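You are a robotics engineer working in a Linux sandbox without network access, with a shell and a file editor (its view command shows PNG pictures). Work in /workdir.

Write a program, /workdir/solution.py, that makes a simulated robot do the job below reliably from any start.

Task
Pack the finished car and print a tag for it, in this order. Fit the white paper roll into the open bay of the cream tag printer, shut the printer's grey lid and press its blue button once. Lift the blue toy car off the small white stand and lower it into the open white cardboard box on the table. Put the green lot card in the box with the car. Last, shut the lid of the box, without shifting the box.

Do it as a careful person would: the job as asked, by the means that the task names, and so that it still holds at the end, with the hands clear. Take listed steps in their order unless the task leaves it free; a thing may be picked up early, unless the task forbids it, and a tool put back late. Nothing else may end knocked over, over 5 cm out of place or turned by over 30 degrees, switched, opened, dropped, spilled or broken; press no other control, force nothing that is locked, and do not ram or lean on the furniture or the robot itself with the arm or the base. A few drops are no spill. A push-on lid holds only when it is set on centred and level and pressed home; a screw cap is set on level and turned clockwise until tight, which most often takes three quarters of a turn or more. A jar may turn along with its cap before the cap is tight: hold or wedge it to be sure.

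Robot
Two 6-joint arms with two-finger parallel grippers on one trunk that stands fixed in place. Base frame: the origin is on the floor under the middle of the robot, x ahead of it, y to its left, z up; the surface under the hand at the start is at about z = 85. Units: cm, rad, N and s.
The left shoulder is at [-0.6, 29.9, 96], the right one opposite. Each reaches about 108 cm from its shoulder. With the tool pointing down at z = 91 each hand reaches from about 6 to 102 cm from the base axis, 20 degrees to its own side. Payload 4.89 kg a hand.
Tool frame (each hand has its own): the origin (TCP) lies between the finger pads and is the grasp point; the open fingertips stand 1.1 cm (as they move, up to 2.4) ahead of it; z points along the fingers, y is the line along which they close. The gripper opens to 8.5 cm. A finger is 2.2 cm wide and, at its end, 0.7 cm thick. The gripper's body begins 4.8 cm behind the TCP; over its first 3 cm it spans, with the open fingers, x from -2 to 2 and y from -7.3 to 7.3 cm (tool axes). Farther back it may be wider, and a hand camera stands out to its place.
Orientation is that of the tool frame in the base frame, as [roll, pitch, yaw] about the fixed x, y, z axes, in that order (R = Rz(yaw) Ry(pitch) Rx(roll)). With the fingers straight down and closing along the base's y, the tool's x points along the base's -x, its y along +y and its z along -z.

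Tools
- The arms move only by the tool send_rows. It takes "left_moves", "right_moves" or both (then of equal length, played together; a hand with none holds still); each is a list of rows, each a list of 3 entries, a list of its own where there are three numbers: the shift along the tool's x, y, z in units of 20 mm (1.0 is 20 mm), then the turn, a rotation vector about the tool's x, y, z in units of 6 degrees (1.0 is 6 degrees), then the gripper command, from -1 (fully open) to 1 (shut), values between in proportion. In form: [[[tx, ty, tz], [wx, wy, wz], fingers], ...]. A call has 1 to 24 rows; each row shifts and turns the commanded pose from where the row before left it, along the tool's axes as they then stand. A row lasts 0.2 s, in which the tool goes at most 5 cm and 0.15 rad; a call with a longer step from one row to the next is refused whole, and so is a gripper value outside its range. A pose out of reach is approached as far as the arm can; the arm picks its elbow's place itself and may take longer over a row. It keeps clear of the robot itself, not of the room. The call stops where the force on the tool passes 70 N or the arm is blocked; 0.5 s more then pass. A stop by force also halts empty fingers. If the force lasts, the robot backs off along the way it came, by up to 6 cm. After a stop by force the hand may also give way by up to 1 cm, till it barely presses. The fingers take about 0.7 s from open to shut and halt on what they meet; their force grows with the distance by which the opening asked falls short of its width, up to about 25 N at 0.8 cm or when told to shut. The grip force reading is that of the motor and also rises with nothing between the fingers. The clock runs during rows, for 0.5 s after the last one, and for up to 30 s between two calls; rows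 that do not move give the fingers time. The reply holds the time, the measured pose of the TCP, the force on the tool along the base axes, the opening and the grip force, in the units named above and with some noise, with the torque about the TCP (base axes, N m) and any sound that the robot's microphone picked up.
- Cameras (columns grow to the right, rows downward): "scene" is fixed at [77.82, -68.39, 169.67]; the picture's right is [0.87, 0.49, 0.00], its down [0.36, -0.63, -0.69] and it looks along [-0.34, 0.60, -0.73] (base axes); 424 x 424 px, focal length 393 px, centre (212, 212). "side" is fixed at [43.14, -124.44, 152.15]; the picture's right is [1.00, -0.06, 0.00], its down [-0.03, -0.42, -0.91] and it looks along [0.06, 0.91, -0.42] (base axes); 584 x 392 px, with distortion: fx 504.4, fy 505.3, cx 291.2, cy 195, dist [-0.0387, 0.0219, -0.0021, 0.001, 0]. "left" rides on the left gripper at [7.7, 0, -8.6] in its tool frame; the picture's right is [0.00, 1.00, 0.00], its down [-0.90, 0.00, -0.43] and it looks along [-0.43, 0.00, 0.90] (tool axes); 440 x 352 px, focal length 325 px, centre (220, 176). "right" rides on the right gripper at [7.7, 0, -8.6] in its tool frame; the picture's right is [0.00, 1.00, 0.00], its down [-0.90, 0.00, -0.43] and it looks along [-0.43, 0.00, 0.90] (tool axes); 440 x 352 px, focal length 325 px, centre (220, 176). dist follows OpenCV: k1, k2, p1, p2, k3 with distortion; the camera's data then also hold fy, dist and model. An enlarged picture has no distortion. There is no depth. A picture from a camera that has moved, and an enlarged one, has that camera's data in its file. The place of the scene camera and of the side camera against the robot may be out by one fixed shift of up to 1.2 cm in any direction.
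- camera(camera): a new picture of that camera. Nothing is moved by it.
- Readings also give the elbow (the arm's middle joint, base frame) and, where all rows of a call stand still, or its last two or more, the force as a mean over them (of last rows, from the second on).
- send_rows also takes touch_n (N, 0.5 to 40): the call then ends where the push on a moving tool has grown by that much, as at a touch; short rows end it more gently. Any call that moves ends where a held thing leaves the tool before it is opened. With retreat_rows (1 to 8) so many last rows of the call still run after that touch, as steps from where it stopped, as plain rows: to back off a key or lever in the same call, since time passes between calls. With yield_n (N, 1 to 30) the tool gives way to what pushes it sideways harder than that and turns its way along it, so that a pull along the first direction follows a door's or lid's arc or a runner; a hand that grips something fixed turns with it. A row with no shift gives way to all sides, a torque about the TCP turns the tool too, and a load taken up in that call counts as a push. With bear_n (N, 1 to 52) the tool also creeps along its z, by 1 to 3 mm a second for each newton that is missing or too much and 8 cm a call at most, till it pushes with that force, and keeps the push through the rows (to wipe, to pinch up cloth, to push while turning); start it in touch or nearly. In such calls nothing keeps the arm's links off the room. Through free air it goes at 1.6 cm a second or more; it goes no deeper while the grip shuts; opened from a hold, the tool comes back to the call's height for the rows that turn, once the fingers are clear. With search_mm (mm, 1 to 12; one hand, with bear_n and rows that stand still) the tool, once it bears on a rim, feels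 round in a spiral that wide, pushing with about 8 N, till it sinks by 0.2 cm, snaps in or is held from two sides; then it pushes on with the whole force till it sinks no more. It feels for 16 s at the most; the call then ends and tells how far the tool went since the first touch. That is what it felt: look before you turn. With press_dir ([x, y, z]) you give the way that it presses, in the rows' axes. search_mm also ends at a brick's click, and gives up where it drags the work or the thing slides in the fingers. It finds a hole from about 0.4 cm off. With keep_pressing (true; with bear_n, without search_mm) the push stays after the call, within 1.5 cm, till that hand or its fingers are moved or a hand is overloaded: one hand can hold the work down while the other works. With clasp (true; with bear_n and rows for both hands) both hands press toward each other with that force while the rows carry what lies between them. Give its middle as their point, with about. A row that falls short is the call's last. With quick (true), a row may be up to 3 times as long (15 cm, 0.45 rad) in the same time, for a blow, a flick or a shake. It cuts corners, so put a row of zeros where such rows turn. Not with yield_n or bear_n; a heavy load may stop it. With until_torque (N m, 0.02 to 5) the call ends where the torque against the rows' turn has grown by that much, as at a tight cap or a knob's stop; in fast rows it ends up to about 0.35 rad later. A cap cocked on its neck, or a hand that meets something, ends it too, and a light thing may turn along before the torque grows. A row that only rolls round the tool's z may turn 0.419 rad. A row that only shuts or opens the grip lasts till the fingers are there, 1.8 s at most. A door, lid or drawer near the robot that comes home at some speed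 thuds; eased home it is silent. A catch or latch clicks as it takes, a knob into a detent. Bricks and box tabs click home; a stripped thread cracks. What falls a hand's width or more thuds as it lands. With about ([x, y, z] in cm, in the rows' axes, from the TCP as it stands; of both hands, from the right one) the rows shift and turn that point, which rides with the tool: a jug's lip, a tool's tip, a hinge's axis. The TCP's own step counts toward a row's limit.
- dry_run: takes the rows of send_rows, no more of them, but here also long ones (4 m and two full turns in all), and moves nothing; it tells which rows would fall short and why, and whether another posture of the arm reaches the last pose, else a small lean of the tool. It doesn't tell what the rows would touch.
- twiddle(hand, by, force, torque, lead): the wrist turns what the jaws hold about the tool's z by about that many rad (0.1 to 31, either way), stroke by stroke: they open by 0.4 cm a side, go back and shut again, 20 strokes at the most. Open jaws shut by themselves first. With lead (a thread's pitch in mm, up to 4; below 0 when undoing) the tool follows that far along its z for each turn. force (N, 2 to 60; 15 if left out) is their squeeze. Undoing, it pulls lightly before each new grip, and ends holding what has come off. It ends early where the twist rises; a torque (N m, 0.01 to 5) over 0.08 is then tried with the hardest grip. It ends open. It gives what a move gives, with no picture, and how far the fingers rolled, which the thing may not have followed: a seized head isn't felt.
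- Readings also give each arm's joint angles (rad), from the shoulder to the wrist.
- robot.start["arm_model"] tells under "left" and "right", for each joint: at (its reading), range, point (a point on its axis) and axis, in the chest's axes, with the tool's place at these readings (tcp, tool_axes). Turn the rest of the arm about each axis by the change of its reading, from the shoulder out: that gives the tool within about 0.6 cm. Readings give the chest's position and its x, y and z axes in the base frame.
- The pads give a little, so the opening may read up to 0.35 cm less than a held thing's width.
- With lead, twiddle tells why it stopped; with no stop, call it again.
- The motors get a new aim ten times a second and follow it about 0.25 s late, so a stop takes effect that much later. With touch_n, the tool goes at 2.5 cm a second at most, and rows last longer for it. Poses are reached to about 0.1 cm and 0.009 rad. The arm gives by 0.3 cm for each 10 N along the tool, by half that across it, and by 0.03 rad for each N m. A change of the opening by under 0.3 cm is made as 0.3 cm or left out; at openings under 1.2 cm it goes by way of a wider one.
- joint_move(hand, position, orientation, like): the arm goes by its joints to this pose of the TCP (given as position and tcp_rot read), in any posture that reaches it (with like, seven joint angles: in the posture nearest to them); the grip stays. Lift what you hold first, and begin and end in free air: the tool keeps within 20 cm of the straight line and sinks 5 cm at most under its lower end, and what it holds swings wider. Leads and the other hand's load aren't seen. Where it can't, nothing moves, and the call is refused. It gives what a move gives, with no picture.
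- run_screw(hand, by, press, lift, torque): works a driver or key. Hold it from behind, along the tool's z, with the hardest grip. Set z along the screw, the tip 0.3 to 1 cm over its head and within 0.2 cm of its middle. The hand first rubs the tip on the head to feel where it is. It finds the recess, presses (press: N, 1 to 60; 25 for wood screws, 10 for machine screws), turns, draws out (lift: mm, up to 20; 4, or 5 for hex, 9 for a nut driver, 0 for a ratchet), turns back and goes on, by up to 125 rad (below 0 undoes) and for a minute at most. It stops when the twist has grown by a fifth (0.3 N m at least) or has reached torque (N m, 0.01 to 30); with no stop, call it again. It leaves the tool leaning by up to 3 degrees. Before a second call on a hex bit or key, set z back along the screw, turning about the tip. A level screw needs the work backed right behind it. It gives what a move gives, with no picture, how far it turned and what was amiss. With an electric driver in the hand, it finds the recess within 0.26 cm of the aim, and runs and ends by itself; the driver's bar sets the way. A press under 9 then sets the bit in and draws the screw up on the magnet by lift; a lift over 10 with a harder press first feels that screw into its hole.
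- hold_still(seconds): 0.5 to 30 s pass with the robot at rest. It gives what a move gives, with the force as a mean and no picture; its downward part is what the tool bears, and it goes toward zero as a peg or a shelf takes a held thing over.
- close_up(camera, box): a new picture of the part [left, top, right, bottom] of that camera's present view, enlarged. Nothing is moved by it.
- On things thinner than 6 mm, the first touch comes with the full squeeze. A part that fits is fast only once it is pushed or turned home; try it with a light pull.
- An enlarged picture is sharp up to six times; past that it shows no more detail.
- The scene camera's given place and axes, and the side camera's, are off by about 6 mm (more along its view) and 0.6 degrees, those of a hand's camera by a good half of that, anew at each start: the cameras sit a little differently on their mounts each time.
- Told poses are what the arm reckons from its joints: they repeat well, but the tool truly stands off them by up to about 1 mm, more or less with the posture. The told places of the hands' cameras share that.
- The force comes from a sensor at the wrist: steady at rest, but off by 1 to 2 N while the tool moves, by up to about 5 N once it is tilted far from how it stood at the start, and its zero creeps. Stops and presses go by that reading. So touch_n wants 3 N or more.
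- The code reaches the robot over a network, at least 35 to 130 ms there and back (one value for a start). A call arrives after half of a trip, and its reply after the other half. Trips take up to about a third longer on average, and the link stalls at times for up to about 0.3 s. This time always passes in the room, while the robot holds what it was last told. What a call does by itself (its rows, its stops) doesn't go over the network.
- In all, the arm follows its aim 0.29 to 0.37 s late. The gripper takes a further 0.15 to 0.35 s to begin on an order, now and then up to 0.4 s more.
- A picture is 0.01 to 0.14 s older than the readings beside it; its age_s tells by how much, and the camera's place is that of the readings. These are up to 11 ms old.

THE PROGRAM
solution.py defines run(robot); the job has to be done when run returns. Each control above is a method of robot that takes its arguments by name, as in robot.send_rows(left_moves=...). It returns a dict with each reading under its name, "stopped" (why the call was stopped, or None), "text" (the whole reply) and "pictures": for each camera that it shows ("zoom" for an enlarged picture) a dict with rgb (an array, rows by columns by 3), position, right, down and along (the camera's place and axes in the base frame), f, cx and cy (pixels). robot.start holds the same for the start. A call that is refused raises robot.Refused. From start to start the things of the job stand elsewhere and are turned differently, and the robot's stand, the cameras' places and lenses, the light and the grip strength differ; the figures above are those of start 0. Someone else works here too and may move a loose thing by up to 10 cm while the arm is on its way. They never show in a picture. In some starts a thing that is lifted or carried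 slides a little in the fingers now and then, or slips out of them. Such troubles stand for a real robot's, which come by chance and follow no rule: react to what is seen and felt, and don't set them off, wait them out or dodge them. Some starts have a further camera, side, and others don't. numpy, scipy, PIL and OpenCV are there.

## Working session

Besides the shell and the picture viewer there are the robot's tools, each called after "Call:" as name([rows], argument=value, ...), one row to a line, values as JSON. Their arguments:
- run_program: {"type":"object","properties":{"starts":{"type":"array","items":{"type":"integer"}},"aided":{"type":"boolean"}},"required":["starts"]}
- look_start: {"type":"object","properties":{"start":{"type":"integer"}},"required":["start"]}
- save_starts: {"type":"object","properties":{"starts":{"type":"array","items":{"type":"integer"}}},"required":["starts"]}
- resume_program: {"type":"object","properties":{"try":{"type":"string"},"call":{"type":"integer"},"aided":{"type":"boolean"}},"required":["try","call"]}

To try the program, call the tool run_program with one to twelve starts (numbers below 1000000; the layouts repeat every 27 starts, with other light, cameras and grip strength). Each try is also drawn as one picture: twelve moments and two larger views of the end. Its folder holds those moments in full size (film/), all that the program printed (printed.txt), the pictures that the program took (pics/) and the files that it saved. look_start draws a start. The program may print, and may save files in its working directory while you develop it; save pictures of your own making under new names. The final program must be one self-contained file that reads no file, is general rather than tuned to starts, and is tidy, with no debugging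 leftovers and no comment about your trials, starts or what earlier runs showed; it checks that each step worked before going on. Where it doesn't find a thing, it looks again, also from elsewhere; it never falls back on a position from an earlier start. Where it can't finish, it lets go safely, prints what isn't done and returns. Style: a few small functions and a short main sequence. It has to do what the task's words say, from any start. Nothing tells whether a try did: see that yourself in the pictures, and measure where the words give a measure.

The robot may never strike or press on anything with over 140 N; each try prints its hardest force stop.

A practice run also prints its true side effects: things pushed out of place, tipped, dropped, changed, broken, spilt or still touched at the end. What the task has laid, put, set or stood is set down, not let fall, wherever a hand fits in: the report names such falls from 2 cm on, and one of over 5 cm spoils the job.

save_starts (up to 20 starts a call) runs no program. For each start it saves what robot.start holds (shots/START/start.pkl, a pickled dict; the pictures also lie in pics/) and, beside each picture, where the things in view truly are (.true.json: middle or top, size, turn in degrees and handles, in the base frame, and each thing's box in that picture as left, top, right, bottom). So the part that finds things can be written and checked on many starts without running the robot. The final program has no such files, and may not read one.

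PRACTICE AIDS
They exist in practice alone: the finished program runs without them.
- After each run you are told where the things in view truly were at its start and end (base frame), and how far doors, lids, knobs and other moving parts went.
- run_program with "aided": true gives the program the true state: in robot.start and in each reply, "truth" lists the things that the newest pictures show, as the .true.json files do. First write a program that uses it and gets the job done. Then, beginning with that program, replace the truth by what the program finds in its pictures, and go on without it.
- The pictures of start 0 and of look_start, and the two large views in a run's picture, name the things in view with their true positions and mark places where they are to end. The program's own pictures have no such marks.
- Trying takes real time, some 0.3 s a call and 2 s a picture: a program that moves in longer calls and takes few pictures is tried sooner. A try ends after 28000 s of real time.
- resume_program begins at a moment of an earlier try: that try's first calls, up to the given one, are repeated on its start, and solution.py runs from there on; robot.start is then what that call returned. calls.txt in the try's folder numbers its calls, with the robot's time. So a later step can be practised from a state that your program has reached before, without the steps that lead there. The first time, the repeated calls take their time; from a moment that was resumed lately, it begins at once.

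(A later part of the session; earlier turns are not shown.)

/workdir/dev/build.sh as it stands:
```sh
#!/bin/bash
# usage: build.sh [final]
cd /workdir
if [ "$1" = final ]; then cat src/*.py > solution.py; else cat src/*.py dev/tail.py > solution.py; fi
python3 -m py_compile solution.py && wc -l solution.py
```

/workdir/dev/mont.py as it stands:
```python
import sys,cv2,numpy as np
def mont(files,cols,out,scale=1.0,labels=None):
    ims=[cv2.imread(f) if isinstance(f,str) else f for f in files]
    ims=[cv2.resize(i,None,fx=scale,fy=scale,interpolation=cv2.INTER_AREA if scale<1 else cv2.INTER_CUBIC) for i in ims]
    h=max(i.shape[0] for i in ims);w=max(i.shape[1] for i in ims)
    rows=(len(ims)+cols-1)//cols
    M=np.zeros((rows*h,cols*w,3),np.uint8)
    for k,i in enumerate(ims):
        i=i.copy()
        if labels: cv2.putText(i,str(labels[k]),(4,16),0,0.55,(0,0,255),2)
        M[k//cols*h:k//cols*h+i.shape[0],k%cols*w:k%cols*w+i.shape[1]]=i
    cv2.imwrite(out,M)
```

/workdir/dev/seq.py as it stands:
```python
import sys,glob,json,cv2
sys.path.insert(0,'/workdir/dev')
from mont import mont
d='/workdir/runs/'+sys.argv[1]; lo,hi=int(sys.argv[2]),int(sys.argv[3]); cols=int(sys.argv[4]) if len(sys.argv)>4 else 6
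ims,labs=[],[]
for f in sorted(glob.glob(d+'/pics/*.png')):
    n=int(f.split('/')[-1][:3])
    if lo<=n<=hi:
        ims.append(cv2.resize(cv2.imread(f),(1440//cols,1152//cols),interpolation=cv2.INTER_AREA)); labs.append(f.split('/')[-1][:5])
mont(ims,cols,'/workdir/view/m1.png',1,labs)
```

View /workdir/view/a.png

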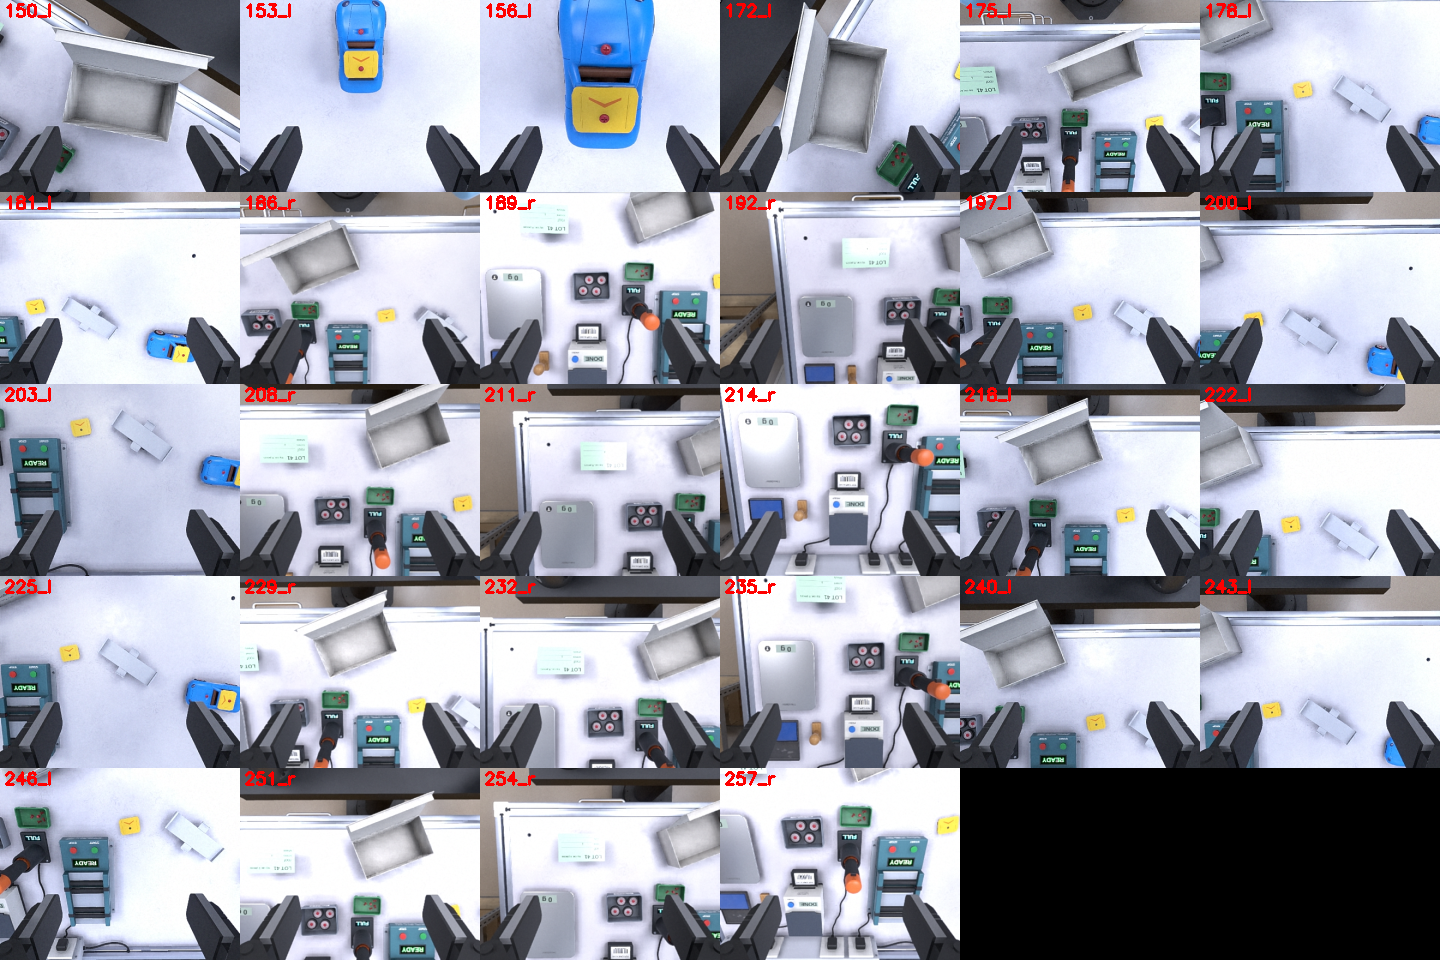

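View /workdir/view/b.png

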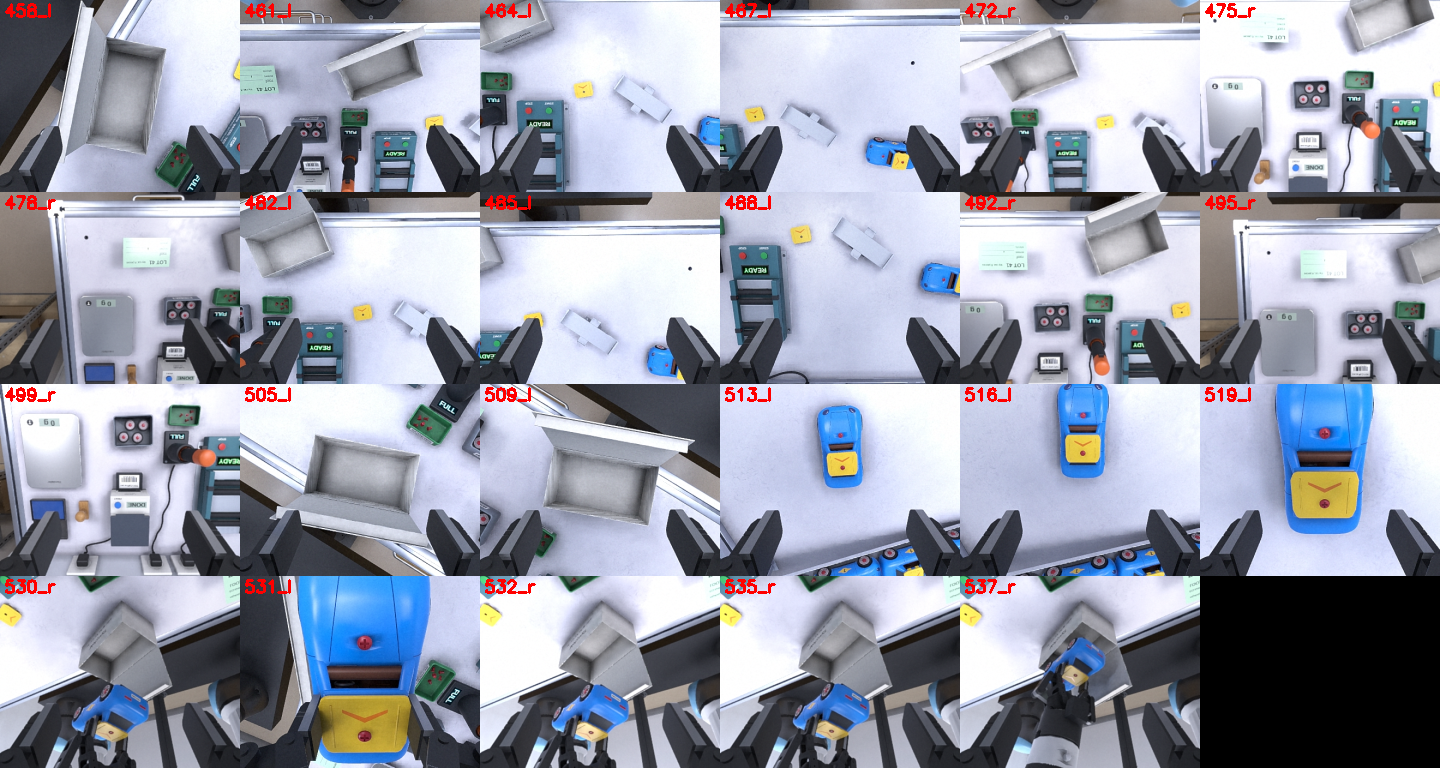

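```bash
cd /workdir && cat runs/051_start1025/pics/519_left.json; echo; python3 dev/seq.py 050_start1004 95 400 && cp view/m1.png view/a.png; python3 dev/seq.py 050_start1014 95 400 && cp view/m1.png view/b.png; for r in 050_start1004 050_start1014; do echo $r; awk '{printf "%s:%s:%s ", $1,$2,substr($4,1,1)}' runs/$r/calls.txt; echo; done
```

```text
{"position": [68.69, 54.44, 104.81], "right": [-0.9892, 0.1461, 0.0024], "down": [0.1328, 0.8923, 0.4315], "along": [0.0609, 0.4272, -0.9021], "f": 324.8, "cx": 220.0, "cy": 176.0, "age_s": 0.051}
050_start1004
1:0.1:c 2:0.3:c 3:0.5:d 4:2.7:s 5:2.7:c 6:2.8:d 7:5.8:s 8:5.8:c 9:5.9:d 10:8.8:s 11:8.9:c 12:12.7:s 13:12.7:d 14:15.3:s 15:15.3:c 16:15.4:d 17:18.4:s 18:18.4:c 19:18.5:d 20:21.4:s 21:21.5:c 22:25.3:s 23:36.5:s 24:36.5:c 25:41.5:s 26:41.6:d 27:42.1:d 28:47.6:s 29:49.6:s 30:49.6:c 31:51.6:s 32:51.7:c 33:55.6:s 34:57.9:s 35:59.9:s 36:61.3:d 37:61.4:d 38:61.4:d 39:61.5:d 40:61.5:d 41:61.6:d 42:61.6:d 43:61.7:d 44:61.8:d 45:61.8:d 46:61.9:d 47:61.9:d 48:62.0:d 49:62.0:d 50:62.1:d 51:62.1:d 52:62.2:d 53:62.2:d 54:62.3:d 55:62.4:d 56:62.4:d 57:62.5:d 58:62.5:d 59:62.6:d 60:62.6:d 61:62.7:d 62:62.7:d 63:62.8:d 64:62.9:d 65:62.9:d 66:63.0:d 67:63.0:d 68:63.1:d 69:64.6:s 70:65.6:s 71:66.5:s 72:68.4:s 73:70.8:s 74:76.0:s 75:77.6:s 76:78.5:s 77:84.1:s 78:85.0:s 79:86.6:s 80:87.5:s 81:88.0:d 82:93.5:s 83:95.7:s 84:98.4:s 85:100.0:s 86:100.9:s 87:103.0:s 88:108.6:s 89:109.5:s 90:114.5:s 91:114.5:c 92:116.1:s 93:116.2:c 94:121.2:s 95:121.2:d 96:126.0:s 97:126.0:c 98:126.1:d 99:129.2:s 100:129.3:c 101:129.4:d 102:131.7:s 103:131.8:c 104:135.2:s 105:135.2:d 106:139.9:s 107:140.0:c 108:140.1:d 109:143.2:s 110:143.3:c 111:143.4:d 112:145.9:s 113:146.0:c 114:149.3:s 115:150.2:d 116:150.7:d 117:154.6:s 118:154.7:c 119:156.6:s 120:156.7:c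 121:160.9:s 122:163.1:s 123:164.5:s 124:165.7:d 125:171.2:s 126:174.9:s 127:178.3:s 128:178.3:c 129:178.4:c 130:180.4:s 131:183.8:s 132:186.0:s 133:187.4:s 134:188.9:s 135:194.4:s 136:196.4:s 137:197.5:s 138:202.7:s 139:205.1:s 140:208.8:s 141:210.0:s 142:211.3:s 143:213.5:s 144:214.8:s 145:216.3:s 146:216.4:c 147:218.4:s 148:220.5:s 149:225.1:s 150:230.0:s 151:232.2:s 152:233.6:s 153:235.3:s 154:238.1:s 155:238.1:c 156:240.4:s 157:243.0:s 158:245.6:s 159:246.9:s 160:248.6:s 161:251.0:s 162:251.0:c 163:256.1:s 164:256.2:d 165:261.7:s 166:264.5:s 167:264.5:c 168:264.6:d 169:270.2:s 170:275.5:s 171:275.6:c 172:275.7:d 173:279.9:s 174:279.9:c 175:282.0:s 176:282.0:c 177:286.5:s 178:288.8:s 179:290.2:s 180:293.7:s 181:293.8:d 182:299.3:s 183:302.1:s 184:302.1:d 185:306.7:s 186:306.7:c 187:306.8:c 188:306.9:c 189:307.0:d 190:308.1:s 191:308.2:c 192:311.4:s 193:311.4:c 194:317.1:s 195:318.6:s 196:320.5:s 197:322.5:s 198:327.2:s 199:328.6:s 200:333.1:s 201:333.2:d 202:337.3:s 203:337.4:c 204:339.1:s 205:339.1:d 206:344.7:s 207:346.0:s 208:346.1:c 209:346.2:d 210:351.7:s 211:357.0:s 212:357.1:c 213:362.7:s 214:365.4:s 215:365.5:d 216:369.4:s 217:369.5:c 218:369.6:d 219:374.1:s 220:374.1:c 221:375.9:s 222:381.5:s 223:384.6:s 224:384.7:c 225:389.3:s 226:391.0:s 227:393.6:s 228:393.6:d 229:393.7:d 230:399.2:s 231:404.8:s 232:409.3:s 233:409.4:d 234:415.0:s 235:417.6:s 236:417.6:c 237:417.7:c 238:417.8:c 239:417.9:d 240:419.0:s 241:419.1:c 242:421.5:s 243:421.5:c 244:427.1:s 245:429.4:s 246:430.7:s 247:434.7:s 248:436.6:s 249:442.1:s 250:443.1:s 251:443.1:d 252:448.7:s 253:450.1:s 254:450.1:c 255:450.2:d 256:452.2:s 257:456.5:s 258:461.1:s 259:466.6:s 260:467.5:s 261:469.7:s 262:471.0:s 263:472.8:s 264:472.8:d 265:477.8:s 266:477.8:c 267:483.4:s 268:484.3:s 269:485.9:s 270:486.8:s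 271:488.4:s 272:489.3:s 
050_start1014
1:0.1:c 2:0.3:c 3:0.6:d 4:2.7:s 5:2.8:c 6:2.9:d 7:5.9:s 8:6.0:c 9:6.1:d 10:9.1:s 11:9.2:c 12:13.0:s 13:13.0:d 14:15.2:s 15:15.3:c 16:15.4:d 17:18.4:s 18:18.5:c 19:18.6:d 20:21.6:s 21:21.6:c 22:25.4:s 23:36.6:s 24:36.7:c 25:41.8:s 26:41.8:d 27:42.4:d 28:48.0:s 29:48.0:c 30:50.2:s 31:50.3:c 32:54.5:s 33:57.0:s 34:58.5:s 35:59.8:d 36:65.4:s 37:68.6:s 38:72.0:s 39:72.1:c 40:72.2:c 41:74.2:s 42:77.6:s 43:79.9:s 44:82.6:s 45:84.1:s 46:85.1:s 47:87.1:s 48:92.6:s 49:94.4:s 50:95.3:s 51:96.3:s 52:98.5:s 53:103.3:s 54:104.8:s 55:105.8:s 56:106.3:d 57:111.9:s 58:115.7:s 59:119.2:s 60:120.8:s 61:121.8:s 62:123.9:s 63:129.5:s 64:130.5:s 65:131.5:s 66:136.4:s 67:136.5:c 68:138.1:s 69:138.2:c 70:143.4:s 71:143.5:d 72:148.2:s 73:148.3:c 74:148.4:d 75:151.6:s 76:151.7:c 77:151.8:d 78:154.3:s 79:154.4:c 80:157.8:s 81:157.9:d 82:162.7:s 83:162.7:c 84:162.8:d 85:166.0:s 86:166.1:c 87:166.2:d 88:168.5:s 89:168.6:c 90:172.0:s 91:172.9:d 92:177.1:s 93:177.2:c 94:177.2:d 95:180.0:s 96:180.1:c 97:180.2:d 98:182.9:s 99:183.0:c 100:187.2:s 101:187.3:d 102:191.5:s 103:191.5:c 104:191.6:d 105:194.4:s 106:194.5:c 107:194.6:d 108:197.3:s 109:197.4:c 110:201.6:s 111:202.6:d 112:202.7:d 113:207.7:s 114:207.8:c 115:209.8:s 116:209.9:c 117:214.2:s 118:216.4:s 119:217.9:s 120:220.1:s 121:225.7:s 122:229.8:s 123:232.2:s 124:236.1:s 125:237.3:s 126:238.7:s 127:240.8:s 128:242.2:s 129:243.8:s 130:243.8:c 131:245.9:s 132:248.0:s 133:252.8:s 134:257.8:s 135:260.1:s 136:261.5:s 137:263.4:s 138:266.2:s 139:266.3:c 140:268.4:s 141:271.0:s 142:273.8:s 143:275.1:s 144:277.1:s 145:279.5:s 146:279.5:c 147:284.9:s 148:284.9:d 149:290.5:s 150:292.4:s 151:292.5:c 152:292.8:d 153:298.4:s 154:303.7:s 155:303.8:c 156:304.1:d 157:307.1:s 158:307.1:c 159:309.3:s 160:309.3:c 161:313.5:s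 162:315.7:s 163:317.2:s 164:320.8:s 165:320.8:d 166:326.4:s 167:329.2:s 168:329.2:d 169:334.2:s 170:334.3:c 171:334.4:c 172:334.5:c 173:334.6:d 174:335.8:s 175:335.9:c 176:339.1:s 177:339.1:c 178:344.9:s 179:346.4:s 180:348.8:s 181:350.2:s 182:355.2:s 183:356.6:s 184:361.8:s 185:361.8:d 186:367.0:s 187:367.1:c 188:368.9:s 189:369.0:d 190:374.6:s 191:376.0:s 192:376.0:c 193:376.3:d 194:381.9:s 195:387.3:s 196:387.4:c 197:393.1:s 198:395.1:s 199:395.2:d 200:399.1:s 201:399.2:c 202:399.3:d 203:403.9:s 204:403.9:c 205:405.6:s 206:411.1:s 207:414.3:s 208:414.4:c 209:419.2:s 210:420.8:s 211:423.3:s 212:423.4:d 213:423.5:d 214:429.1:s 215:434.7:s 216:439.0:s 217:439.1:d 218:439.2:d 219:439.3:d 220:443.4:s 221:443.5:c 222:443.8:c 223:443.9:c 224:444.0:d 225:445.2:s 226:445.2:c 227:447.6:s 228:447.7:c 229:453.2:s 230:455.6:s 231:457.2:s 232:461.1:s 233:462.9:s 234:468.4:s 235:470.0:s 236:470.1:d 237:474.1:s 238:474.1:c 239:474.4:d 240:476.4:s 241:480.0:s 242:484.8:s 243:490.3:s 244:491.3:s 245:493.5:s 246:494.8:s 247:496.6:s 248:496.7:d 249:500.9:s 250:500.9:c 251:504.7:s 252:505.7:s 253:507.3:s 254:508.2:s 255:509.8:s 256:510.7:s 
```

View /workdir/view/a.png

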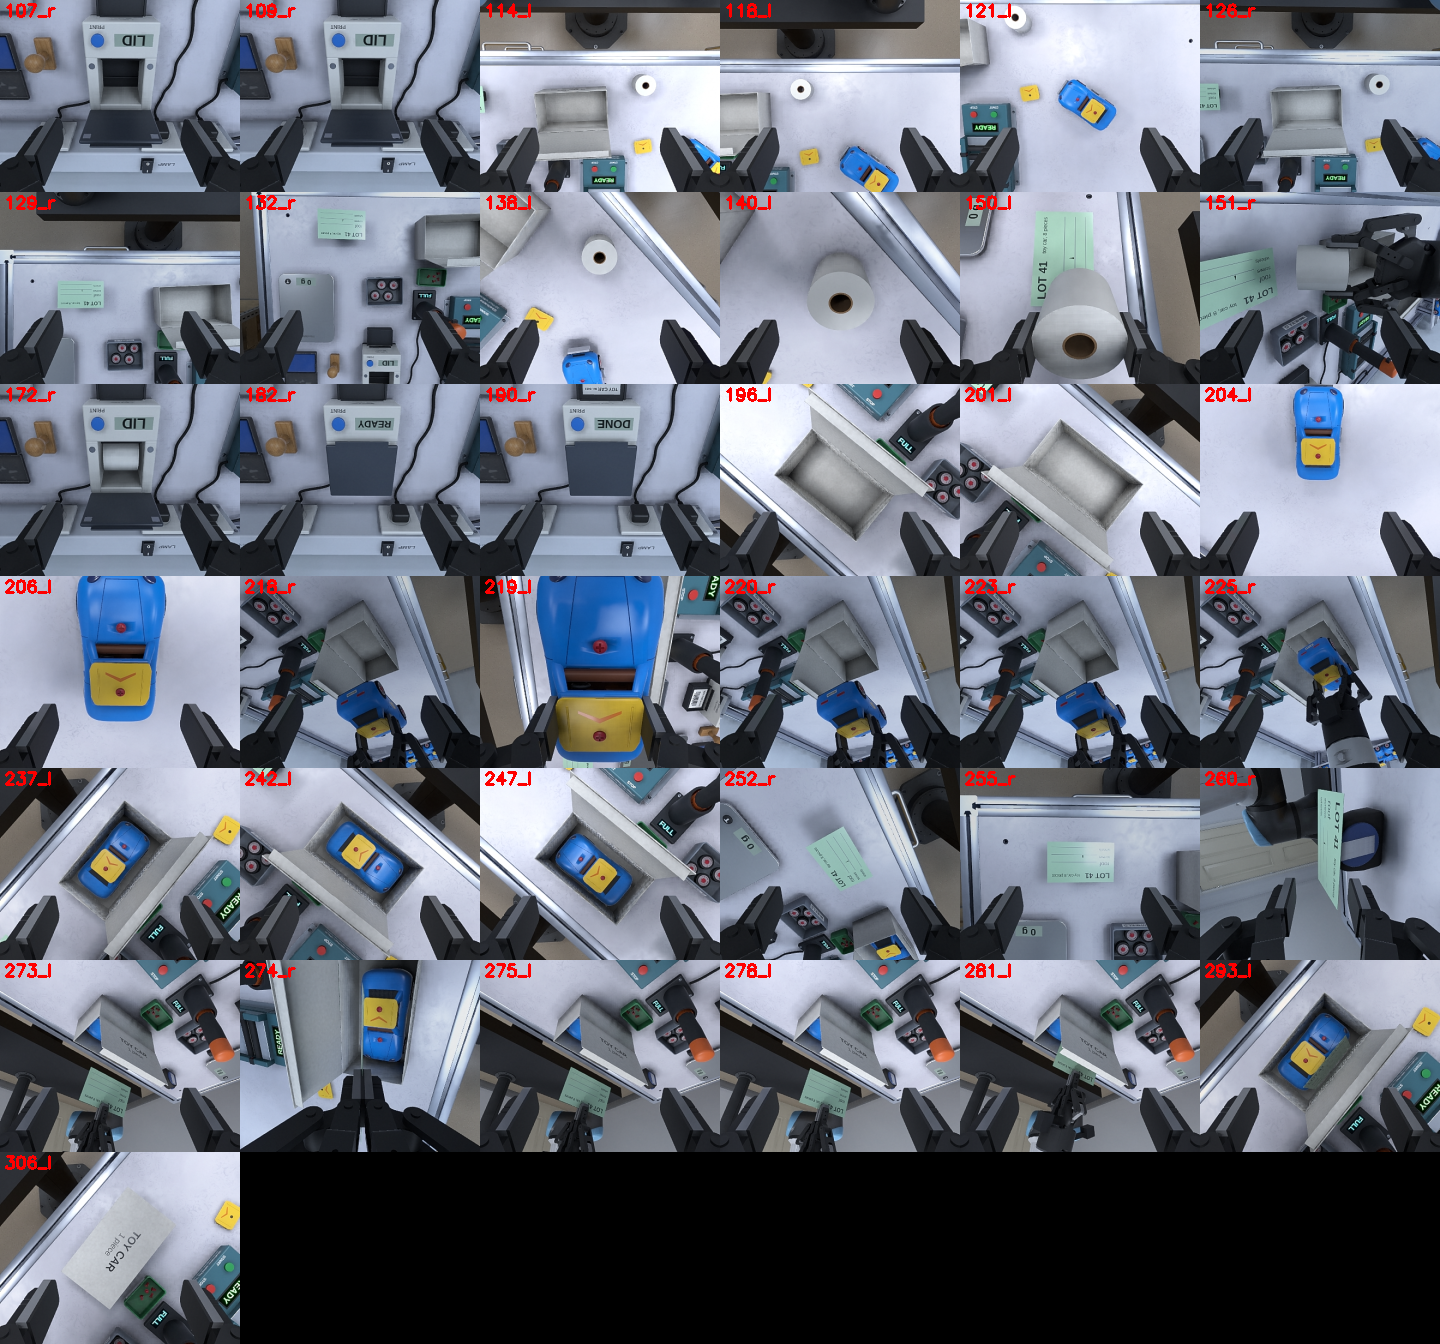

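View /workdir/view/b.png

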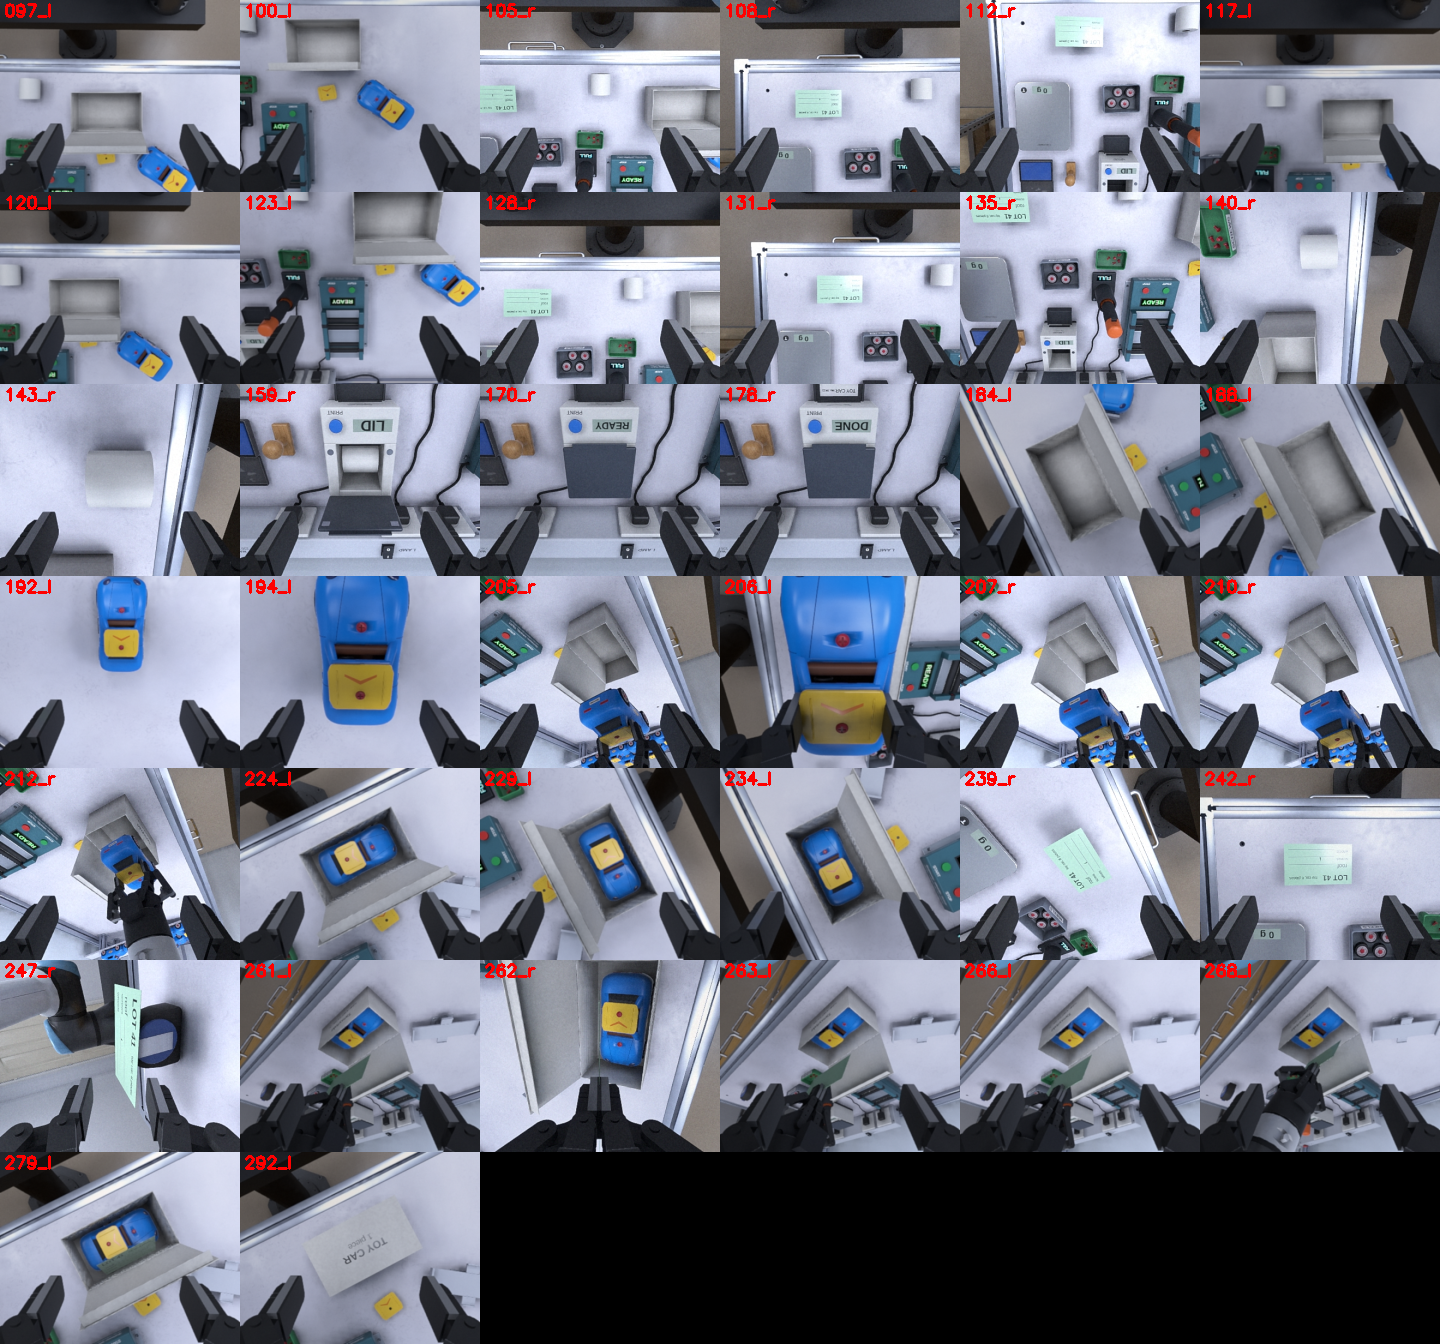

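```bash
cd /workdir && cp -r src old/src051 && dev/build.sh
```

```text
1183 solution.py
```

Call:
run_program(starts=[1004,1014], aided=true)

```text
start 1004: the program ran to its end; ended at 384 s after 184 calls; force stops 0; side effects: none; picture: runs/052_start1004/film.png
truly, at the start (base frame, cm): tag roll middle [49.1, -25.5, 88.0], turned -140.0 degrees; printer roll bay top [89.4, -25.5, 86.4], turned -90.0 degrees; printer lid middle [94.1, -25.5, 98.4], turned to 80.0 degrees (shut 0.0, open 105.0); print button middle [82.5, -28.9, 93.5], slid to -0.0 (shut 0.0, open 0.3); toy car middle [63.7, 34.2, 91.5], turned -35.0 degrees; toy box middle [46.9, -5.5, 89.3], turned -87.0 degrees; lot card middle [44.0, -37.0, 91.7], turned -90.0 degrees; box lid middle [53.5, -5.2, 99.8], turned to 100.0 degrees (shut 0.0, open 150.0); direction switch middle [66.6, -11.5, 103.9], slid to -0.5 (shut -0.5, open 0.5); tape measure middle [44.0, -37.0, 88.3], turned -90.0 degrees; cordless screwdriver middle [68.5, -11.5, 97.5], turned -90.0 degrees; bonnet screw middle [61.8, 31.5, 92.3], turned -35.0 degrees; start button middle [66.9, 6.5, 88.7], slid to -0.0 (shut 0.0, open 0.3); car roof middle [61.0, 16.5, 85.3], turned -80.0 degrees; front right wheel middle [57.9, 32.3, 89.7], turned to 0.0 degrees (shut 0.0, open 360.0); spare wheel middle [60.7, -25.3, 86.0], turned -47.0 degrees
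truly, at the end (base frame, cm): tag roll middle [89.0, -25.6, 89.3], turned 180.0 degrees; printer lid middle [90.1, -25.5, 93.9], turned to -0.0 degrees (shut 0.0, open 105.0); print button middle [82.5, -28.9, 93.5], slid to -0.0 (shut 0.0, open 0.3); toy car middle [46.4, -5.3, 88.9], turned -178.0 degrees; toy box middle [46.8, -5.5, 89.3], turned -88.0 degrees; lot card middle [50.6, -5.6, 89.0], turned 92.0 degrees; box lid middle [46.2, -5.5, 93.6], turned to -0.0 degrees (shut 0.0, open 150.0); tape measure middle [44.0, -37.0, 88.3], turned -90.0 degrees; bench scale tare button middle [59.9, -54.0, 86.9], slid to -0.0 (shut 0.0, open 0.2); bench scale middle [68.5, -48.5, 85.9], turned -90.0 degrees
truly, parts that move: printer lid turns from 0 (shut) to 105 (open) degrees: 80 at the start, -0 to 80 on the way, -0 at the end; print button slides from 0 (shut) to 3 (open) mm: -0 at the start, -0 to 2.5 on the way, -0 at the end; box lid turns from 0 (shut) to 150 (open) degrees: 100 at the start, -0 to 100.9 on the way, -0 at the end; direction switch slides from -5 (shut) to 5 (open) mm: -5 at the start, -5 to -5 on the way, -5 at the end; start button slides from 0 (shut) to 3 (open) mm: -0 at the start, -0 to -0 on the way, -0 at the end; front right wheel turns from 0 (shut) to 360 (open) degrees: 0 at the start, 0 to 0.5 on the way, 0.5 at the end; bench scale tare button slides from 0 (shut) to 2 (open) mm: -0 at the start, -0 to -0 on the way, -0 at the end; lamp switch turns from -12 (shut) to 12 (open) degrees: -12 at the start, -12 to -12 on the way, -12 at the end
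184 All done.

start 1014: the program ran to its end; ended at 480 s after 236 calls; force stops 0; side effects: none; picture: runs/052_start1014/film.png
truly, at the start (base frame, cm): tag roll middle [47.4, -8.5, 88.0], turned 156.0 degrees; printer lid middle [94.1, -20.5, 98.4], turned to 80.0 degrees (shut 0.0, open 105.0); print button middle [82.5, -23.9, 93.5], slid to -0.0 (shut 0.0, open 0.3); toy car middle [63.7, 39.2, 91.5], turned -35.0 degrees; toy box middle [46.4, 22.1, 89.3], turned -89.0 degrees; lot card middle [43.9, -32.0, 91.7], turned -90.0 degrees; box lid middle [53.0, 22.2, 99.8], turned to 100.0 degrees (shut 0.0, open 150.0); cordless screwdriver middle [68.5, -6.5, 97.5], turned -90.0 degrees; spare wheel middle [60.7, -20.3, 86.0], turned -47.0 degrees; spare wheel middle [60.8, -16.5, 86.0], turned -82.0 degrees; parts tray middle [62.5, -19.5, 86.8], turned -88.0 degrees; tape measure middle [44.0, -32.0, 88.3], turned -90.0 degrees; spare wheel middle [64.3, -18.1, 86.0], turned -58.0 degrees; spare wheel middle [64.1, -22.2, 86.0], turned -71.0 degrees; spare screw middle [58.0, -5.6, 85.8], turned -130.0 degrees; parts tray middle [58.2, -5.0, 86.2], turned -92.0 degrees
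truly, at the end (base frame, cm): tag roll middle [89.1, -20.6, 89.2], turned -180.0 degrees; printer lid middle [90.1, -20.5, 93.9], turned to -0.0 degrees (shut 0.0, open 105.0); print button middle [82.5, -23.9, 93.5], slid to -0.0 (shut 0.0, open 0.3); toy car middle [45.2, 22.3, 88.9], turned -179.0 degrees; toy box middle [45.8, 22.1, 89.3], turned -89.0 degrees; lot card middle [49.4, 22.5, 88.9], turned 91.0 degrees; box lid middle [45.3, 22.0, 93.6], turned to -0.0 degrees (shut 0.0, open 150.0); tape measure middle [44.0, -32.0, 88.3], turned -90.0 degrees; bench scale tare button middle [59.9, -49.0, 86.9], slid to -0.0 (shut 0.0, open 0.2); front left wheel middle [41.4, 27.2, 87.1], turned to -9.2 degrees (shut 0.0, open 360.0); car roof middle [45.2, 20.6, 91.5], turned -179.0 degrees
truly, parts that move: printer lid turns from 0 (shut) to 105 (open) degrees: 80 at the start, -0 to 80 on the way, -0 at the end; print button slides from 0 (shut) to 3 (open) mm: -0 at the start, -0 to 2.5 on the way, -0 at the end; box lid turns from 0 (shut) to 150 (open) degrees: 100 at the start, -0 to 101.6 on the way, -0 at the end; front left wheel turns from 0 (shut) to 360 (open) degrees: 0 at the start, -9.6 to 0 on the way, -9.2 at the end; rear left wheel turns from 0 (shut) to 360 (open) degrees: 0 at the start, -10.2 to 1.8 on the way, -10.2 at the end; direction switch slides from -5 (shut) to 5 (open) mm: -5 at the start, -5 to -5 on the way, -5 at the end; bench scale tare button slides from 0 (shut) to 2 (open) mm: -0 at the start, -0 to -0 on the way, -0 at the end; lamp switch turns from -12 (shut) to 12 (open) degrees: -12 at the start, -12 to -12 on the way, -12 at the end
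45 Trouble: the left hand didn't get through: out of reach
236 All done.
```

```bash
cd /workdir && cut -c1-330 runs/052_start1014/log.txt | sed -n 1,200p; echo ======; cut -c1-250 runs/052_start1004/log.txt | sed -n 1,40p
```

```text
[2] == load_roll t 0.0 cpu 0.6
[22] find roll q 0.70 at [47.34 -8.29 90.47] 0 err [-0.06  0.21 -0.53] 0.0
[22] find lying q 0.30 at [47.57 -8.21 87.34] 3 err [-0.04 -0.34 -0.66] 26.6
[22] find printer q 0.69 at [ 82.27 -23.94  94.02] -0 err [-0.23 -0.04  0.12] -0.0
[22] find car q 0.72 at [64.84 40.72 93.07] 55 err [ 0.03 -0.06 -1.13] 0.2
[22] find card q 0.75 at [ 43.89 -32.    91.72] 90 err [ 0.   -0.01  0.02] -0.0
[22] find box q 0.45 at [52.15 22.18 93.7 ] -89 err [ 0.02  0.15 -0.  ] -0.2
[22] find card q 0.75 at [ 43.89 -32.    91.72] 90 err [ 0.   -0.01  0.02] -0.0
[22] find screwdriver q 0.52 at [ 68.62  -5.99 105.  ] 0 err [0.12 0.51 0.  ] 0.0
[24] check (other 0.00) printer q 0.78 at [ 82.42 -23.95  93.94] -0 err [-0.08 -0.05  0.04] -0.1
[26] room 13 of 13 9.99
[29] check (other 0.00) roll q 0.77 at [47.62 -8.03 90.05] 0 err [ 0.22  0.47 -0.95] 0.0
[31] check (other 0.00) roll q 0.68 at [47.62 -8.14 90.1 ] 0 err [ 0.22  0.36 -0.9 ] 0.0
[34] t=57.3 SEAT tag roll left [ 0.39 -0.07  1.61] z 88.4 tilt 0 w 5.71 
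[34] room 36 of 36 6.09
[40] reseat roll q 0.42 by [-0.12  0.   -0.06] pivot 0.2 middle err [-0.47 -0.03  0.82] tilt 45 true 45
[44] t=81.7 SEAT tag roll right [ 0.12 -0.07  2.76] z 98.0 tilt 45 w 5.98 
[45] PRINT Trouble: the left hand didn't get through: out of reach
[53] t=102.6 SEAT tag roll right [ 0.07 -0.05  3.27] z 118.7 tilt 90 w 5.98 SLID
[55] room 12 of 22 8.14
[59] t=118.0 send_rows stopped=stopped in row 14 (right hand): TOUCH [] w=8.53,5.98
[59] touch short 0.48
[60] t=119.4 TRUTH tag roll [40.0, -0.2, 87.9] by 11.1 yaw -90.0 tilt 90 now None
[67] check (other 0.00) printer q 0.77 at [ 82.44 -23.93  93.99] 0 err [-0.06 -0.03  0.09] 0.0
[67] share pale 0.0
[69] check (other 0.00) printer q 0.79 at [ 82.43 -23.92  93.96] -0 err [-0.07 -0.02  0.06] -0.1
[90] find roll q 0.39 at [ 90.83 -20.36  88.94] 0 err [ 50.83 -20.16  -1.96] 0.0
[90] find lying q 0.55 at [40.11 -0.07 86.99] 90 err [-0.13  0.11 -0.91] 0.0
[91] room 2 of 2 7.79
[94] check (other 0.41) lying q 0.59 at [40.05 -0.32 88.26] 92 err [0.12 0.05 0.36] 1.5
[96] check (other 0.21) lying q 0.43 at [40.07 -0.37 87.95] 91 err [0.17 0.07 0.05] 1.1
[99] t=187.4 SEAT tag roll right [-0.18 -0.03  2.98] z 88.2 tilt 90 w 5.98 
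[102] t=199.4 SEAT tag roll right [-0.06 -0.    3.41] z 99.7 tilt 90 w 5.98 SLID
[104] t=205.5 send_rows stopped=stopped in row 16 (right hand): TOUCH [] w=8.53,5.98
[104] touch short 1.01
[106] t=208.5 TRUTH tag roll [89.1, -20.6, 89.2] by 53.2 yaw -180.0 tilt 90 now None
[110] check (other 0.00) printer q 0.77 at [ 82.44 -23.92  93.96] -0 err [-0.06 -0.02  0.06] -0.1
[110] share pale 1.0
[110] == shut_printer t 213.6 cpu 10.9
[114] t=227.4 TRUTH printer lid [90.2, -20.5, 94.8] by 5.3 yaw None tilt None now 11.5
[115] t=229.4 TRUTH printer lid [90.1, -20.5, 93.9] by 0.9 yaw None tilt None now -0.0
[115] t=229.4 send_rows stopped=stopped in row 8 (right hand): TOUCH ['heard: click'] w=8.53,0.0
[115] touch short 0.92
[119] check (other 0.52) printer q 0.52 at [ 82.43 -23.9   93.95] 0 err [-0.07  0.    0.05] 0.2
[119] share pale 0.0
[119] == print_tag t 235.3 cpu 11.1
[122] t=242.7 TRUTH print button [82.5, -23.9, 93.2] by 0.3 yaw None tilt None now 0.25
[122] t=242.7 send_rows stopped=stopped in row 9 (right hand): TOUCH ['heard: click'] w=8.53,0.0
[122] touch short 0.5
[123] t=244.1 TRUTH print button [82.5, -23.9, 93.5] by 0.3 yaw None tilt None now -0.0
[126] check (other 0.54) printer q 0.54 at [ 82.46 -23.92  93.85] 0 err [-0.04 -0.02 -0.05] 0.1
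[126] share pale 0.714
[126] == pack_car t 248.4 cpu 11.3
[131] check (other 0.43) box q 0.43 at [51.6  21.83 93.7 ] -89 err [ 0.36 -0.41 -0.  ] 0.2
[135] check (other 0.41) box q 0.41 at [51.61 22.71 93.7 ] -89 err [-0.52 -0.38 -0.  ] -0.1
[135] BOXMEAN2 lid 100.0 true 100.0 box q 0.00 at [51.61 22.27 93.7 ] -89 err [-0.08 -0.39 -0.  ] 0.1
[135] room 2 of 2 3.26
[138] check (other 0.64) car q 0.64 at [64.89 41.09 93.69] 56 err [ 0.36  0.11 -0.51] 0.7
[140] check (other 0.55) car q 0.55 at [64.78 40.94 93.57] 55 err [ 0.18  0.11 -0.63] -0.4
[143] t=286.4 SEAT toy car left [ 1.52 -0.07  3.1 ] z 91.5 tilt 0 w 5.64 
[152] reseat car q 0.40 by [ 0.11 -0.    0.07] pivot -1.8 middle err [-0.17 -0.03  0.75] tilt 10 true 10
[155] lower_into_box (other 0.54) box q 0.60 at [52.07 22.2  93.7 ] -89 err [ 0.    0.07 -0.  ] -0.2
[157] lower_into_box (other 0.36) box q 0.54 at [52.04 22.25 93.7 ] -89 err [-0.05  0.05 -0.  ] 0.0
[158] t=314.4 TRUTH toy box [46.1, 22.1, 89.3] by 0.3 yaw -89.0 tilt 0 now None
[160] t=318.2 send_rows stopped=stopped in row 8 (left hand): TOUCH [] w=5.64,8.53
[160] touch short 0.63
[161] t=319.6 TRUTH toy car [45.2, 22.3, 88.9] by 25.2 yaw -179.0 tilt 0 now None
[161] t=319.6 TRUTH toy box [45.8, 22.1, 89.3] by 0.3 yaw -89.0 tilt 0 now None
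[161] t=319.6 TRUTH box lid [52.6, 22.1, 99.8] by 0.4 yaw None tilt None now 101.6
[167] check (other 0.39) box q 0.39 at [51.63 21.96 93.7 ] -88 err [ 0.24  0.23 -0.  ] 0.9
[167] BOXMEAN1 lid 99.0 true 101.6 box q 0.00 at [51.63 21.96 93.7 ] -88 err [ 0.24  0.23 -0.  ] 0.9
[167] find car q 0.81 at [45.07 20.59 90.89] -89 err [-0.17 -0.16 -0.71] -0.3
[167] == pack_card t 336.2 cpu 13.1
[172] check (other 0.48) box q 0.48 at [51.58 22.72 93.7 ] -89 err [-0.52  0.19 -0.  ] -0.2
[176] check (other 0.55) box q 0.58 at [51.49 21.86 93.7 ] -89 err [ 0.34  0.08 -0.  ] 0.2
[176] BOXMEAN2 lid 99.0 true 101.6 box q 0.00 at [51.53 22.29 93.7 ] -89 err [-0.09  0.14 -0.  ] 0.0
[184] check (other 0.00) card q 0.72 at [ 43.93 -31.97  91.67] 90 err [-0.03  0.03 -0.03] -0.1
[188] check (other 0.00) card q 0.88 at [ 44.06 -31.98  91.74] 90 err [-0.02  0.16  0.04] -0.5
[190] t=390.0 TRUTH lot card [43.6, -31.9, 92.1] by 0.5 yaw -90.0 tilt 21 now None
[191] t=392.6 SEAT lot card right [-0.09 -0.02  4.75] z 102.2 tilt 21 w 0.03 
[197] DRY left hand would fall short: row 13, 14, 15, 16, 17, 18 (row 13: the arm would meet the other arm; short by 1.9 cm and 0.157 rad; no clear posture reaches the last pose from here; it does with the tool turned by [0.262, -0.454, 0.0] rad about the base axes)
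[198] DRY left hand would fall short: row 13, 14, 15, 16 (row 13: the arm would meet the other arm; short by 1.0 cm and 0.087 rad; no clear posture reaches the last pose from here; it does with the tool turned by [0.192, -0.192, 0.0] rad about the base axes)
[203] reseat card q 0.46 by [ 0.14 -0.    0.19] pivot 0.8 middle err [ 0.2  -0.07  0.2 ] tilt 70 true 70
[206] lower_into_box (other 0.60) box q 0.61 at [51.95 21.77 93.7 ] -89 err [ 0.44  0.55 -0.  ] 0.4
[208] lower_into_box (other 0.40) box q 0.53 at [51.94 21.68 93.7 ] -89 err [ 0.53  0.53 -0.  ] -0.2
[210] touch short 0.06
[211] t=426.7 TRUTH lot card [49.5, 22.5, 89.0] by 54.8 yaw 91.0 tilt 71 now None
[212] t=430.7 TRUTH toy box [45.9, 22.1, 89.3] by 0.1 yaw -89.0 tilt 0 now None
[212] t=430.7 TRUTH lot card [49.4, 22.5, 88.9] by 0.1 yaw 91.0 tilt 66 now None
[218] check (other 0.53) box q 0.53 at [51.63 21.85 93.7 ] -89 err [ 0.35  0.12 -0.  ] 0.1
[218] BOXMEAN1 lid 99.0 true 101.6 box q 0.00 at [51.63 21.85 93.7 ] -89 err [ 0.35  0.12 -0.  ] 0.1
[218] share green 0.122
[218] == shut_box t 443.8 cpu 14.5
[218] room 2 of 2 21.46
[223] t=459.7 TRUTH toy box [45.8, 22.1, 89.3] by 0.1 yaw -89.0 tilt 0 now None
[223] t=459.7 TRUTH box lid [45.3, 22.0, 94.2] by 9.2 yaw None tilt None now 5.3
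[225] t=462.9 TRUTH box lid [45.3, 22.0, 93.6] by 0.6 yaw None tilt None now -0.0
[225] t=462.9 send_rows stopped=stopped in row 8 (left hand): TOUCH ['heard: thud'] w=0.0,8.47
[225] touch short 0.94
[230] share pale 0.994
[230] share blue 0.0
[236] PRINT All done.
[236] end t 479.9
======
[2] == load_roll t 0.0 cpu 0.6
[22] find roll q 0.86 at [ 49.16 -25.64  90.93] 0 err [ 0.06 -0.14 -0.07] 0.0
[22] find lying q 0.43 at [ 84.51 -28.16  89.46] 0 err [-25.42  24.8    1.46] -39.5
[22] find printer q 0.76 at [ 82.43 -29.12  94.05] -0 err [-0.07 -0.22  0.15] -0.1
[22] find car q 0.71 at [64.68 35.64 94.34] 55 err [-0.13  0.02  0.14] -0.1
[22] find card q 0.81 at [ 44.   -37.14  91.74] 89 err [ 0.14 -0.    0.04] -0.6
[22] find box q 0.69 at [52.67 -5.37 93.7 ] -87 err [ 0.17  0.17 -0.  ] -0.1
[22] find card q 0.81 at [ 44.   -37.14  91.74] 89 err [ 0.14 -0.    0.04] -0.6
[22] find screwdriver q 0.62 at [ 68.75 -11.23 105.  ] 0 err [0.25 0.27 0.  ] 0.0
[24] check (other 0.00) printer q 0.77 at [ 82.44 -29.03  94.  ] -0 err [-0.06 -0.13  0.1 ] -0.3
[26] room 10 of 13 3.3
[30] check (other 0.00) roll q 0.83 at [ 49.28 -25.45  91.03] 0 err [0.18 0.05 0.03] 0.0
[32] check (other 0.00) roll q 0.81 at [ 49.27 -25.38  90.97] 0 err [ 0.17  0.12 -0.03] 0.0
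[35] t=59.1 SEAT tag roll left [ 0.2  -0.03  2.57] z 88.4 tilt 0 w 5.75 
[35] room 33 of 36 7.31
[41] reseat roll q 0.55 by [-0.11  0.    0.05] pivot -0.3 middle err [-0.2  -0.06  0.1 ] tilt 45 true 45
[45] t=81.1 SEAT tag roll right [0.07 0.05 2.62] z 103.0 tilt 45 w 6.01 
[52] t=102.3 send_rows stopped=stopped in row 16 (right hand): TOUCH [] w=8.53,6.01
[52] touch short 1.01
[54] t=104.8 TRUTH tag roll [89.0, -25.6, 89.3] by 39.9 yaw -180.0 tilt 90 now None
[58] check (other 0.00) printer q 0.76 at [ 82.44 -28.98  93.95] -0 err [-0.06 -0.08  0.05] -0.3
[58] share pale 1.0
[58] == shut_printer t 109.8 cpu 8.4
[62] t=123.5 TRUTH printer lid [90.2, -25.5, 94.8] by 5.3 yaw None tilt None now 12.0
[63] t=125.6 TRUTH printer lid [90.1, -25.5, 93.9] by 0.9 yaw None tilt None now -0.0
[63] t=125.6 send_rows stopped=stopped in row 8 (right hand): TOUCH ['heard: click'] w=8.53,0.0
[63] touch short 0.92
[67] check (other 0.52) printer q 0.52 at [ 82.46 -28.96  94.02] -0 err [-0.04 -0.06  0.12] -0.1
[67] share pale 0.0
[67] == print_tag t 131.6 cpu 8.6
[70] t=138.9 TRUTH print button [82.5, -28.9, 93.2] by 0.3 yaw None tilt None now 0.25
[70] t=138.9 send_rows stopped=stopped in row 9 (right hand): TOUCH ['heard: click'] w=8.53,0.0
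[70] touch short 0.4
[71] t=140.3 TRUTH print button [82.5, -28.9, 93.5] by 0.3 yaw None tilt None now -0.0
[74] check (other 0.53) printer q 0.53 at [ 82.45 -29.01  93.89] 0 err [-0.05 -0.11 -0.01] 0.0
[74] share pale 0.714
[74] == pack_car t 144.6 cpu 8.8
[79] check (other 0.00) box q 0.76 at [52.56 -5.1  93.7 ] -87 err [-0.11  0.07 -0.  ] -0.2
[83] check (other 0.00) box q 0.71 at [52.63 -5.2  93.7 ] -87 err [ 0.    0.14 -0.  ] -0.2
[83] BOXMEAN2 lid 100.0 true 100.0 box q 0.00 at [52.59 -5.15 93.7 ] -87 err [-0.05  0.1  -0.  ] -0.2
```

```bash
cd /workdir && python3 dev/seq.py 050_start1004 20 106 4 && cp view/m1.png view/a.png; for f in runs/050_start1004/pics/0[2-9]*.json; do echo $f $(cut -c1-140 $f); done
```

```text
runs/050_start1004/pics/021_right.json {"position": [41.18, -38.0, 140.86], "right": [-0.0012, 1.0, -0.002], "down": [0.9966, 0.0014, 0.0831], "along": [0.0831, -0.0018, -0.9966],
runs/050_start1004/pics/024_right.json {"position": [60.34, -28.08, 139.81], "right": [0.001, 1.0, 0.0048], "down": [0.9787, -0.0019, 0.2053], "along": [0.2053, 0.0045, -0.9787],
runs/050_start1004/pics/029_right.json {"position": [75.98, -25.83, 118.93], "right": [0.0022, 1.0, 0.0008], "down": [0.8531, -0.0023, 0.5218], "along": [0.5218, -0.0005, -0.8531]
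runs/050_start1004/pics/037_left.json {"position": [43.88, -31.0, 118.92], "right": [-0.7074, 0.7068, -0.0007], "down": [0.6376, 0.6384, 0.4311], "along": [0.3051, 0.3045, -0.902
runs/050_start1004/pics/039_left.json {"position": [43.91, -30.88, 104.06], "right": [-0.7073, 0.7069, -0.0007], "down": [0.6375, 0.6382, 0.4316], "along": [0.3055, 0.3049, -0.90
```

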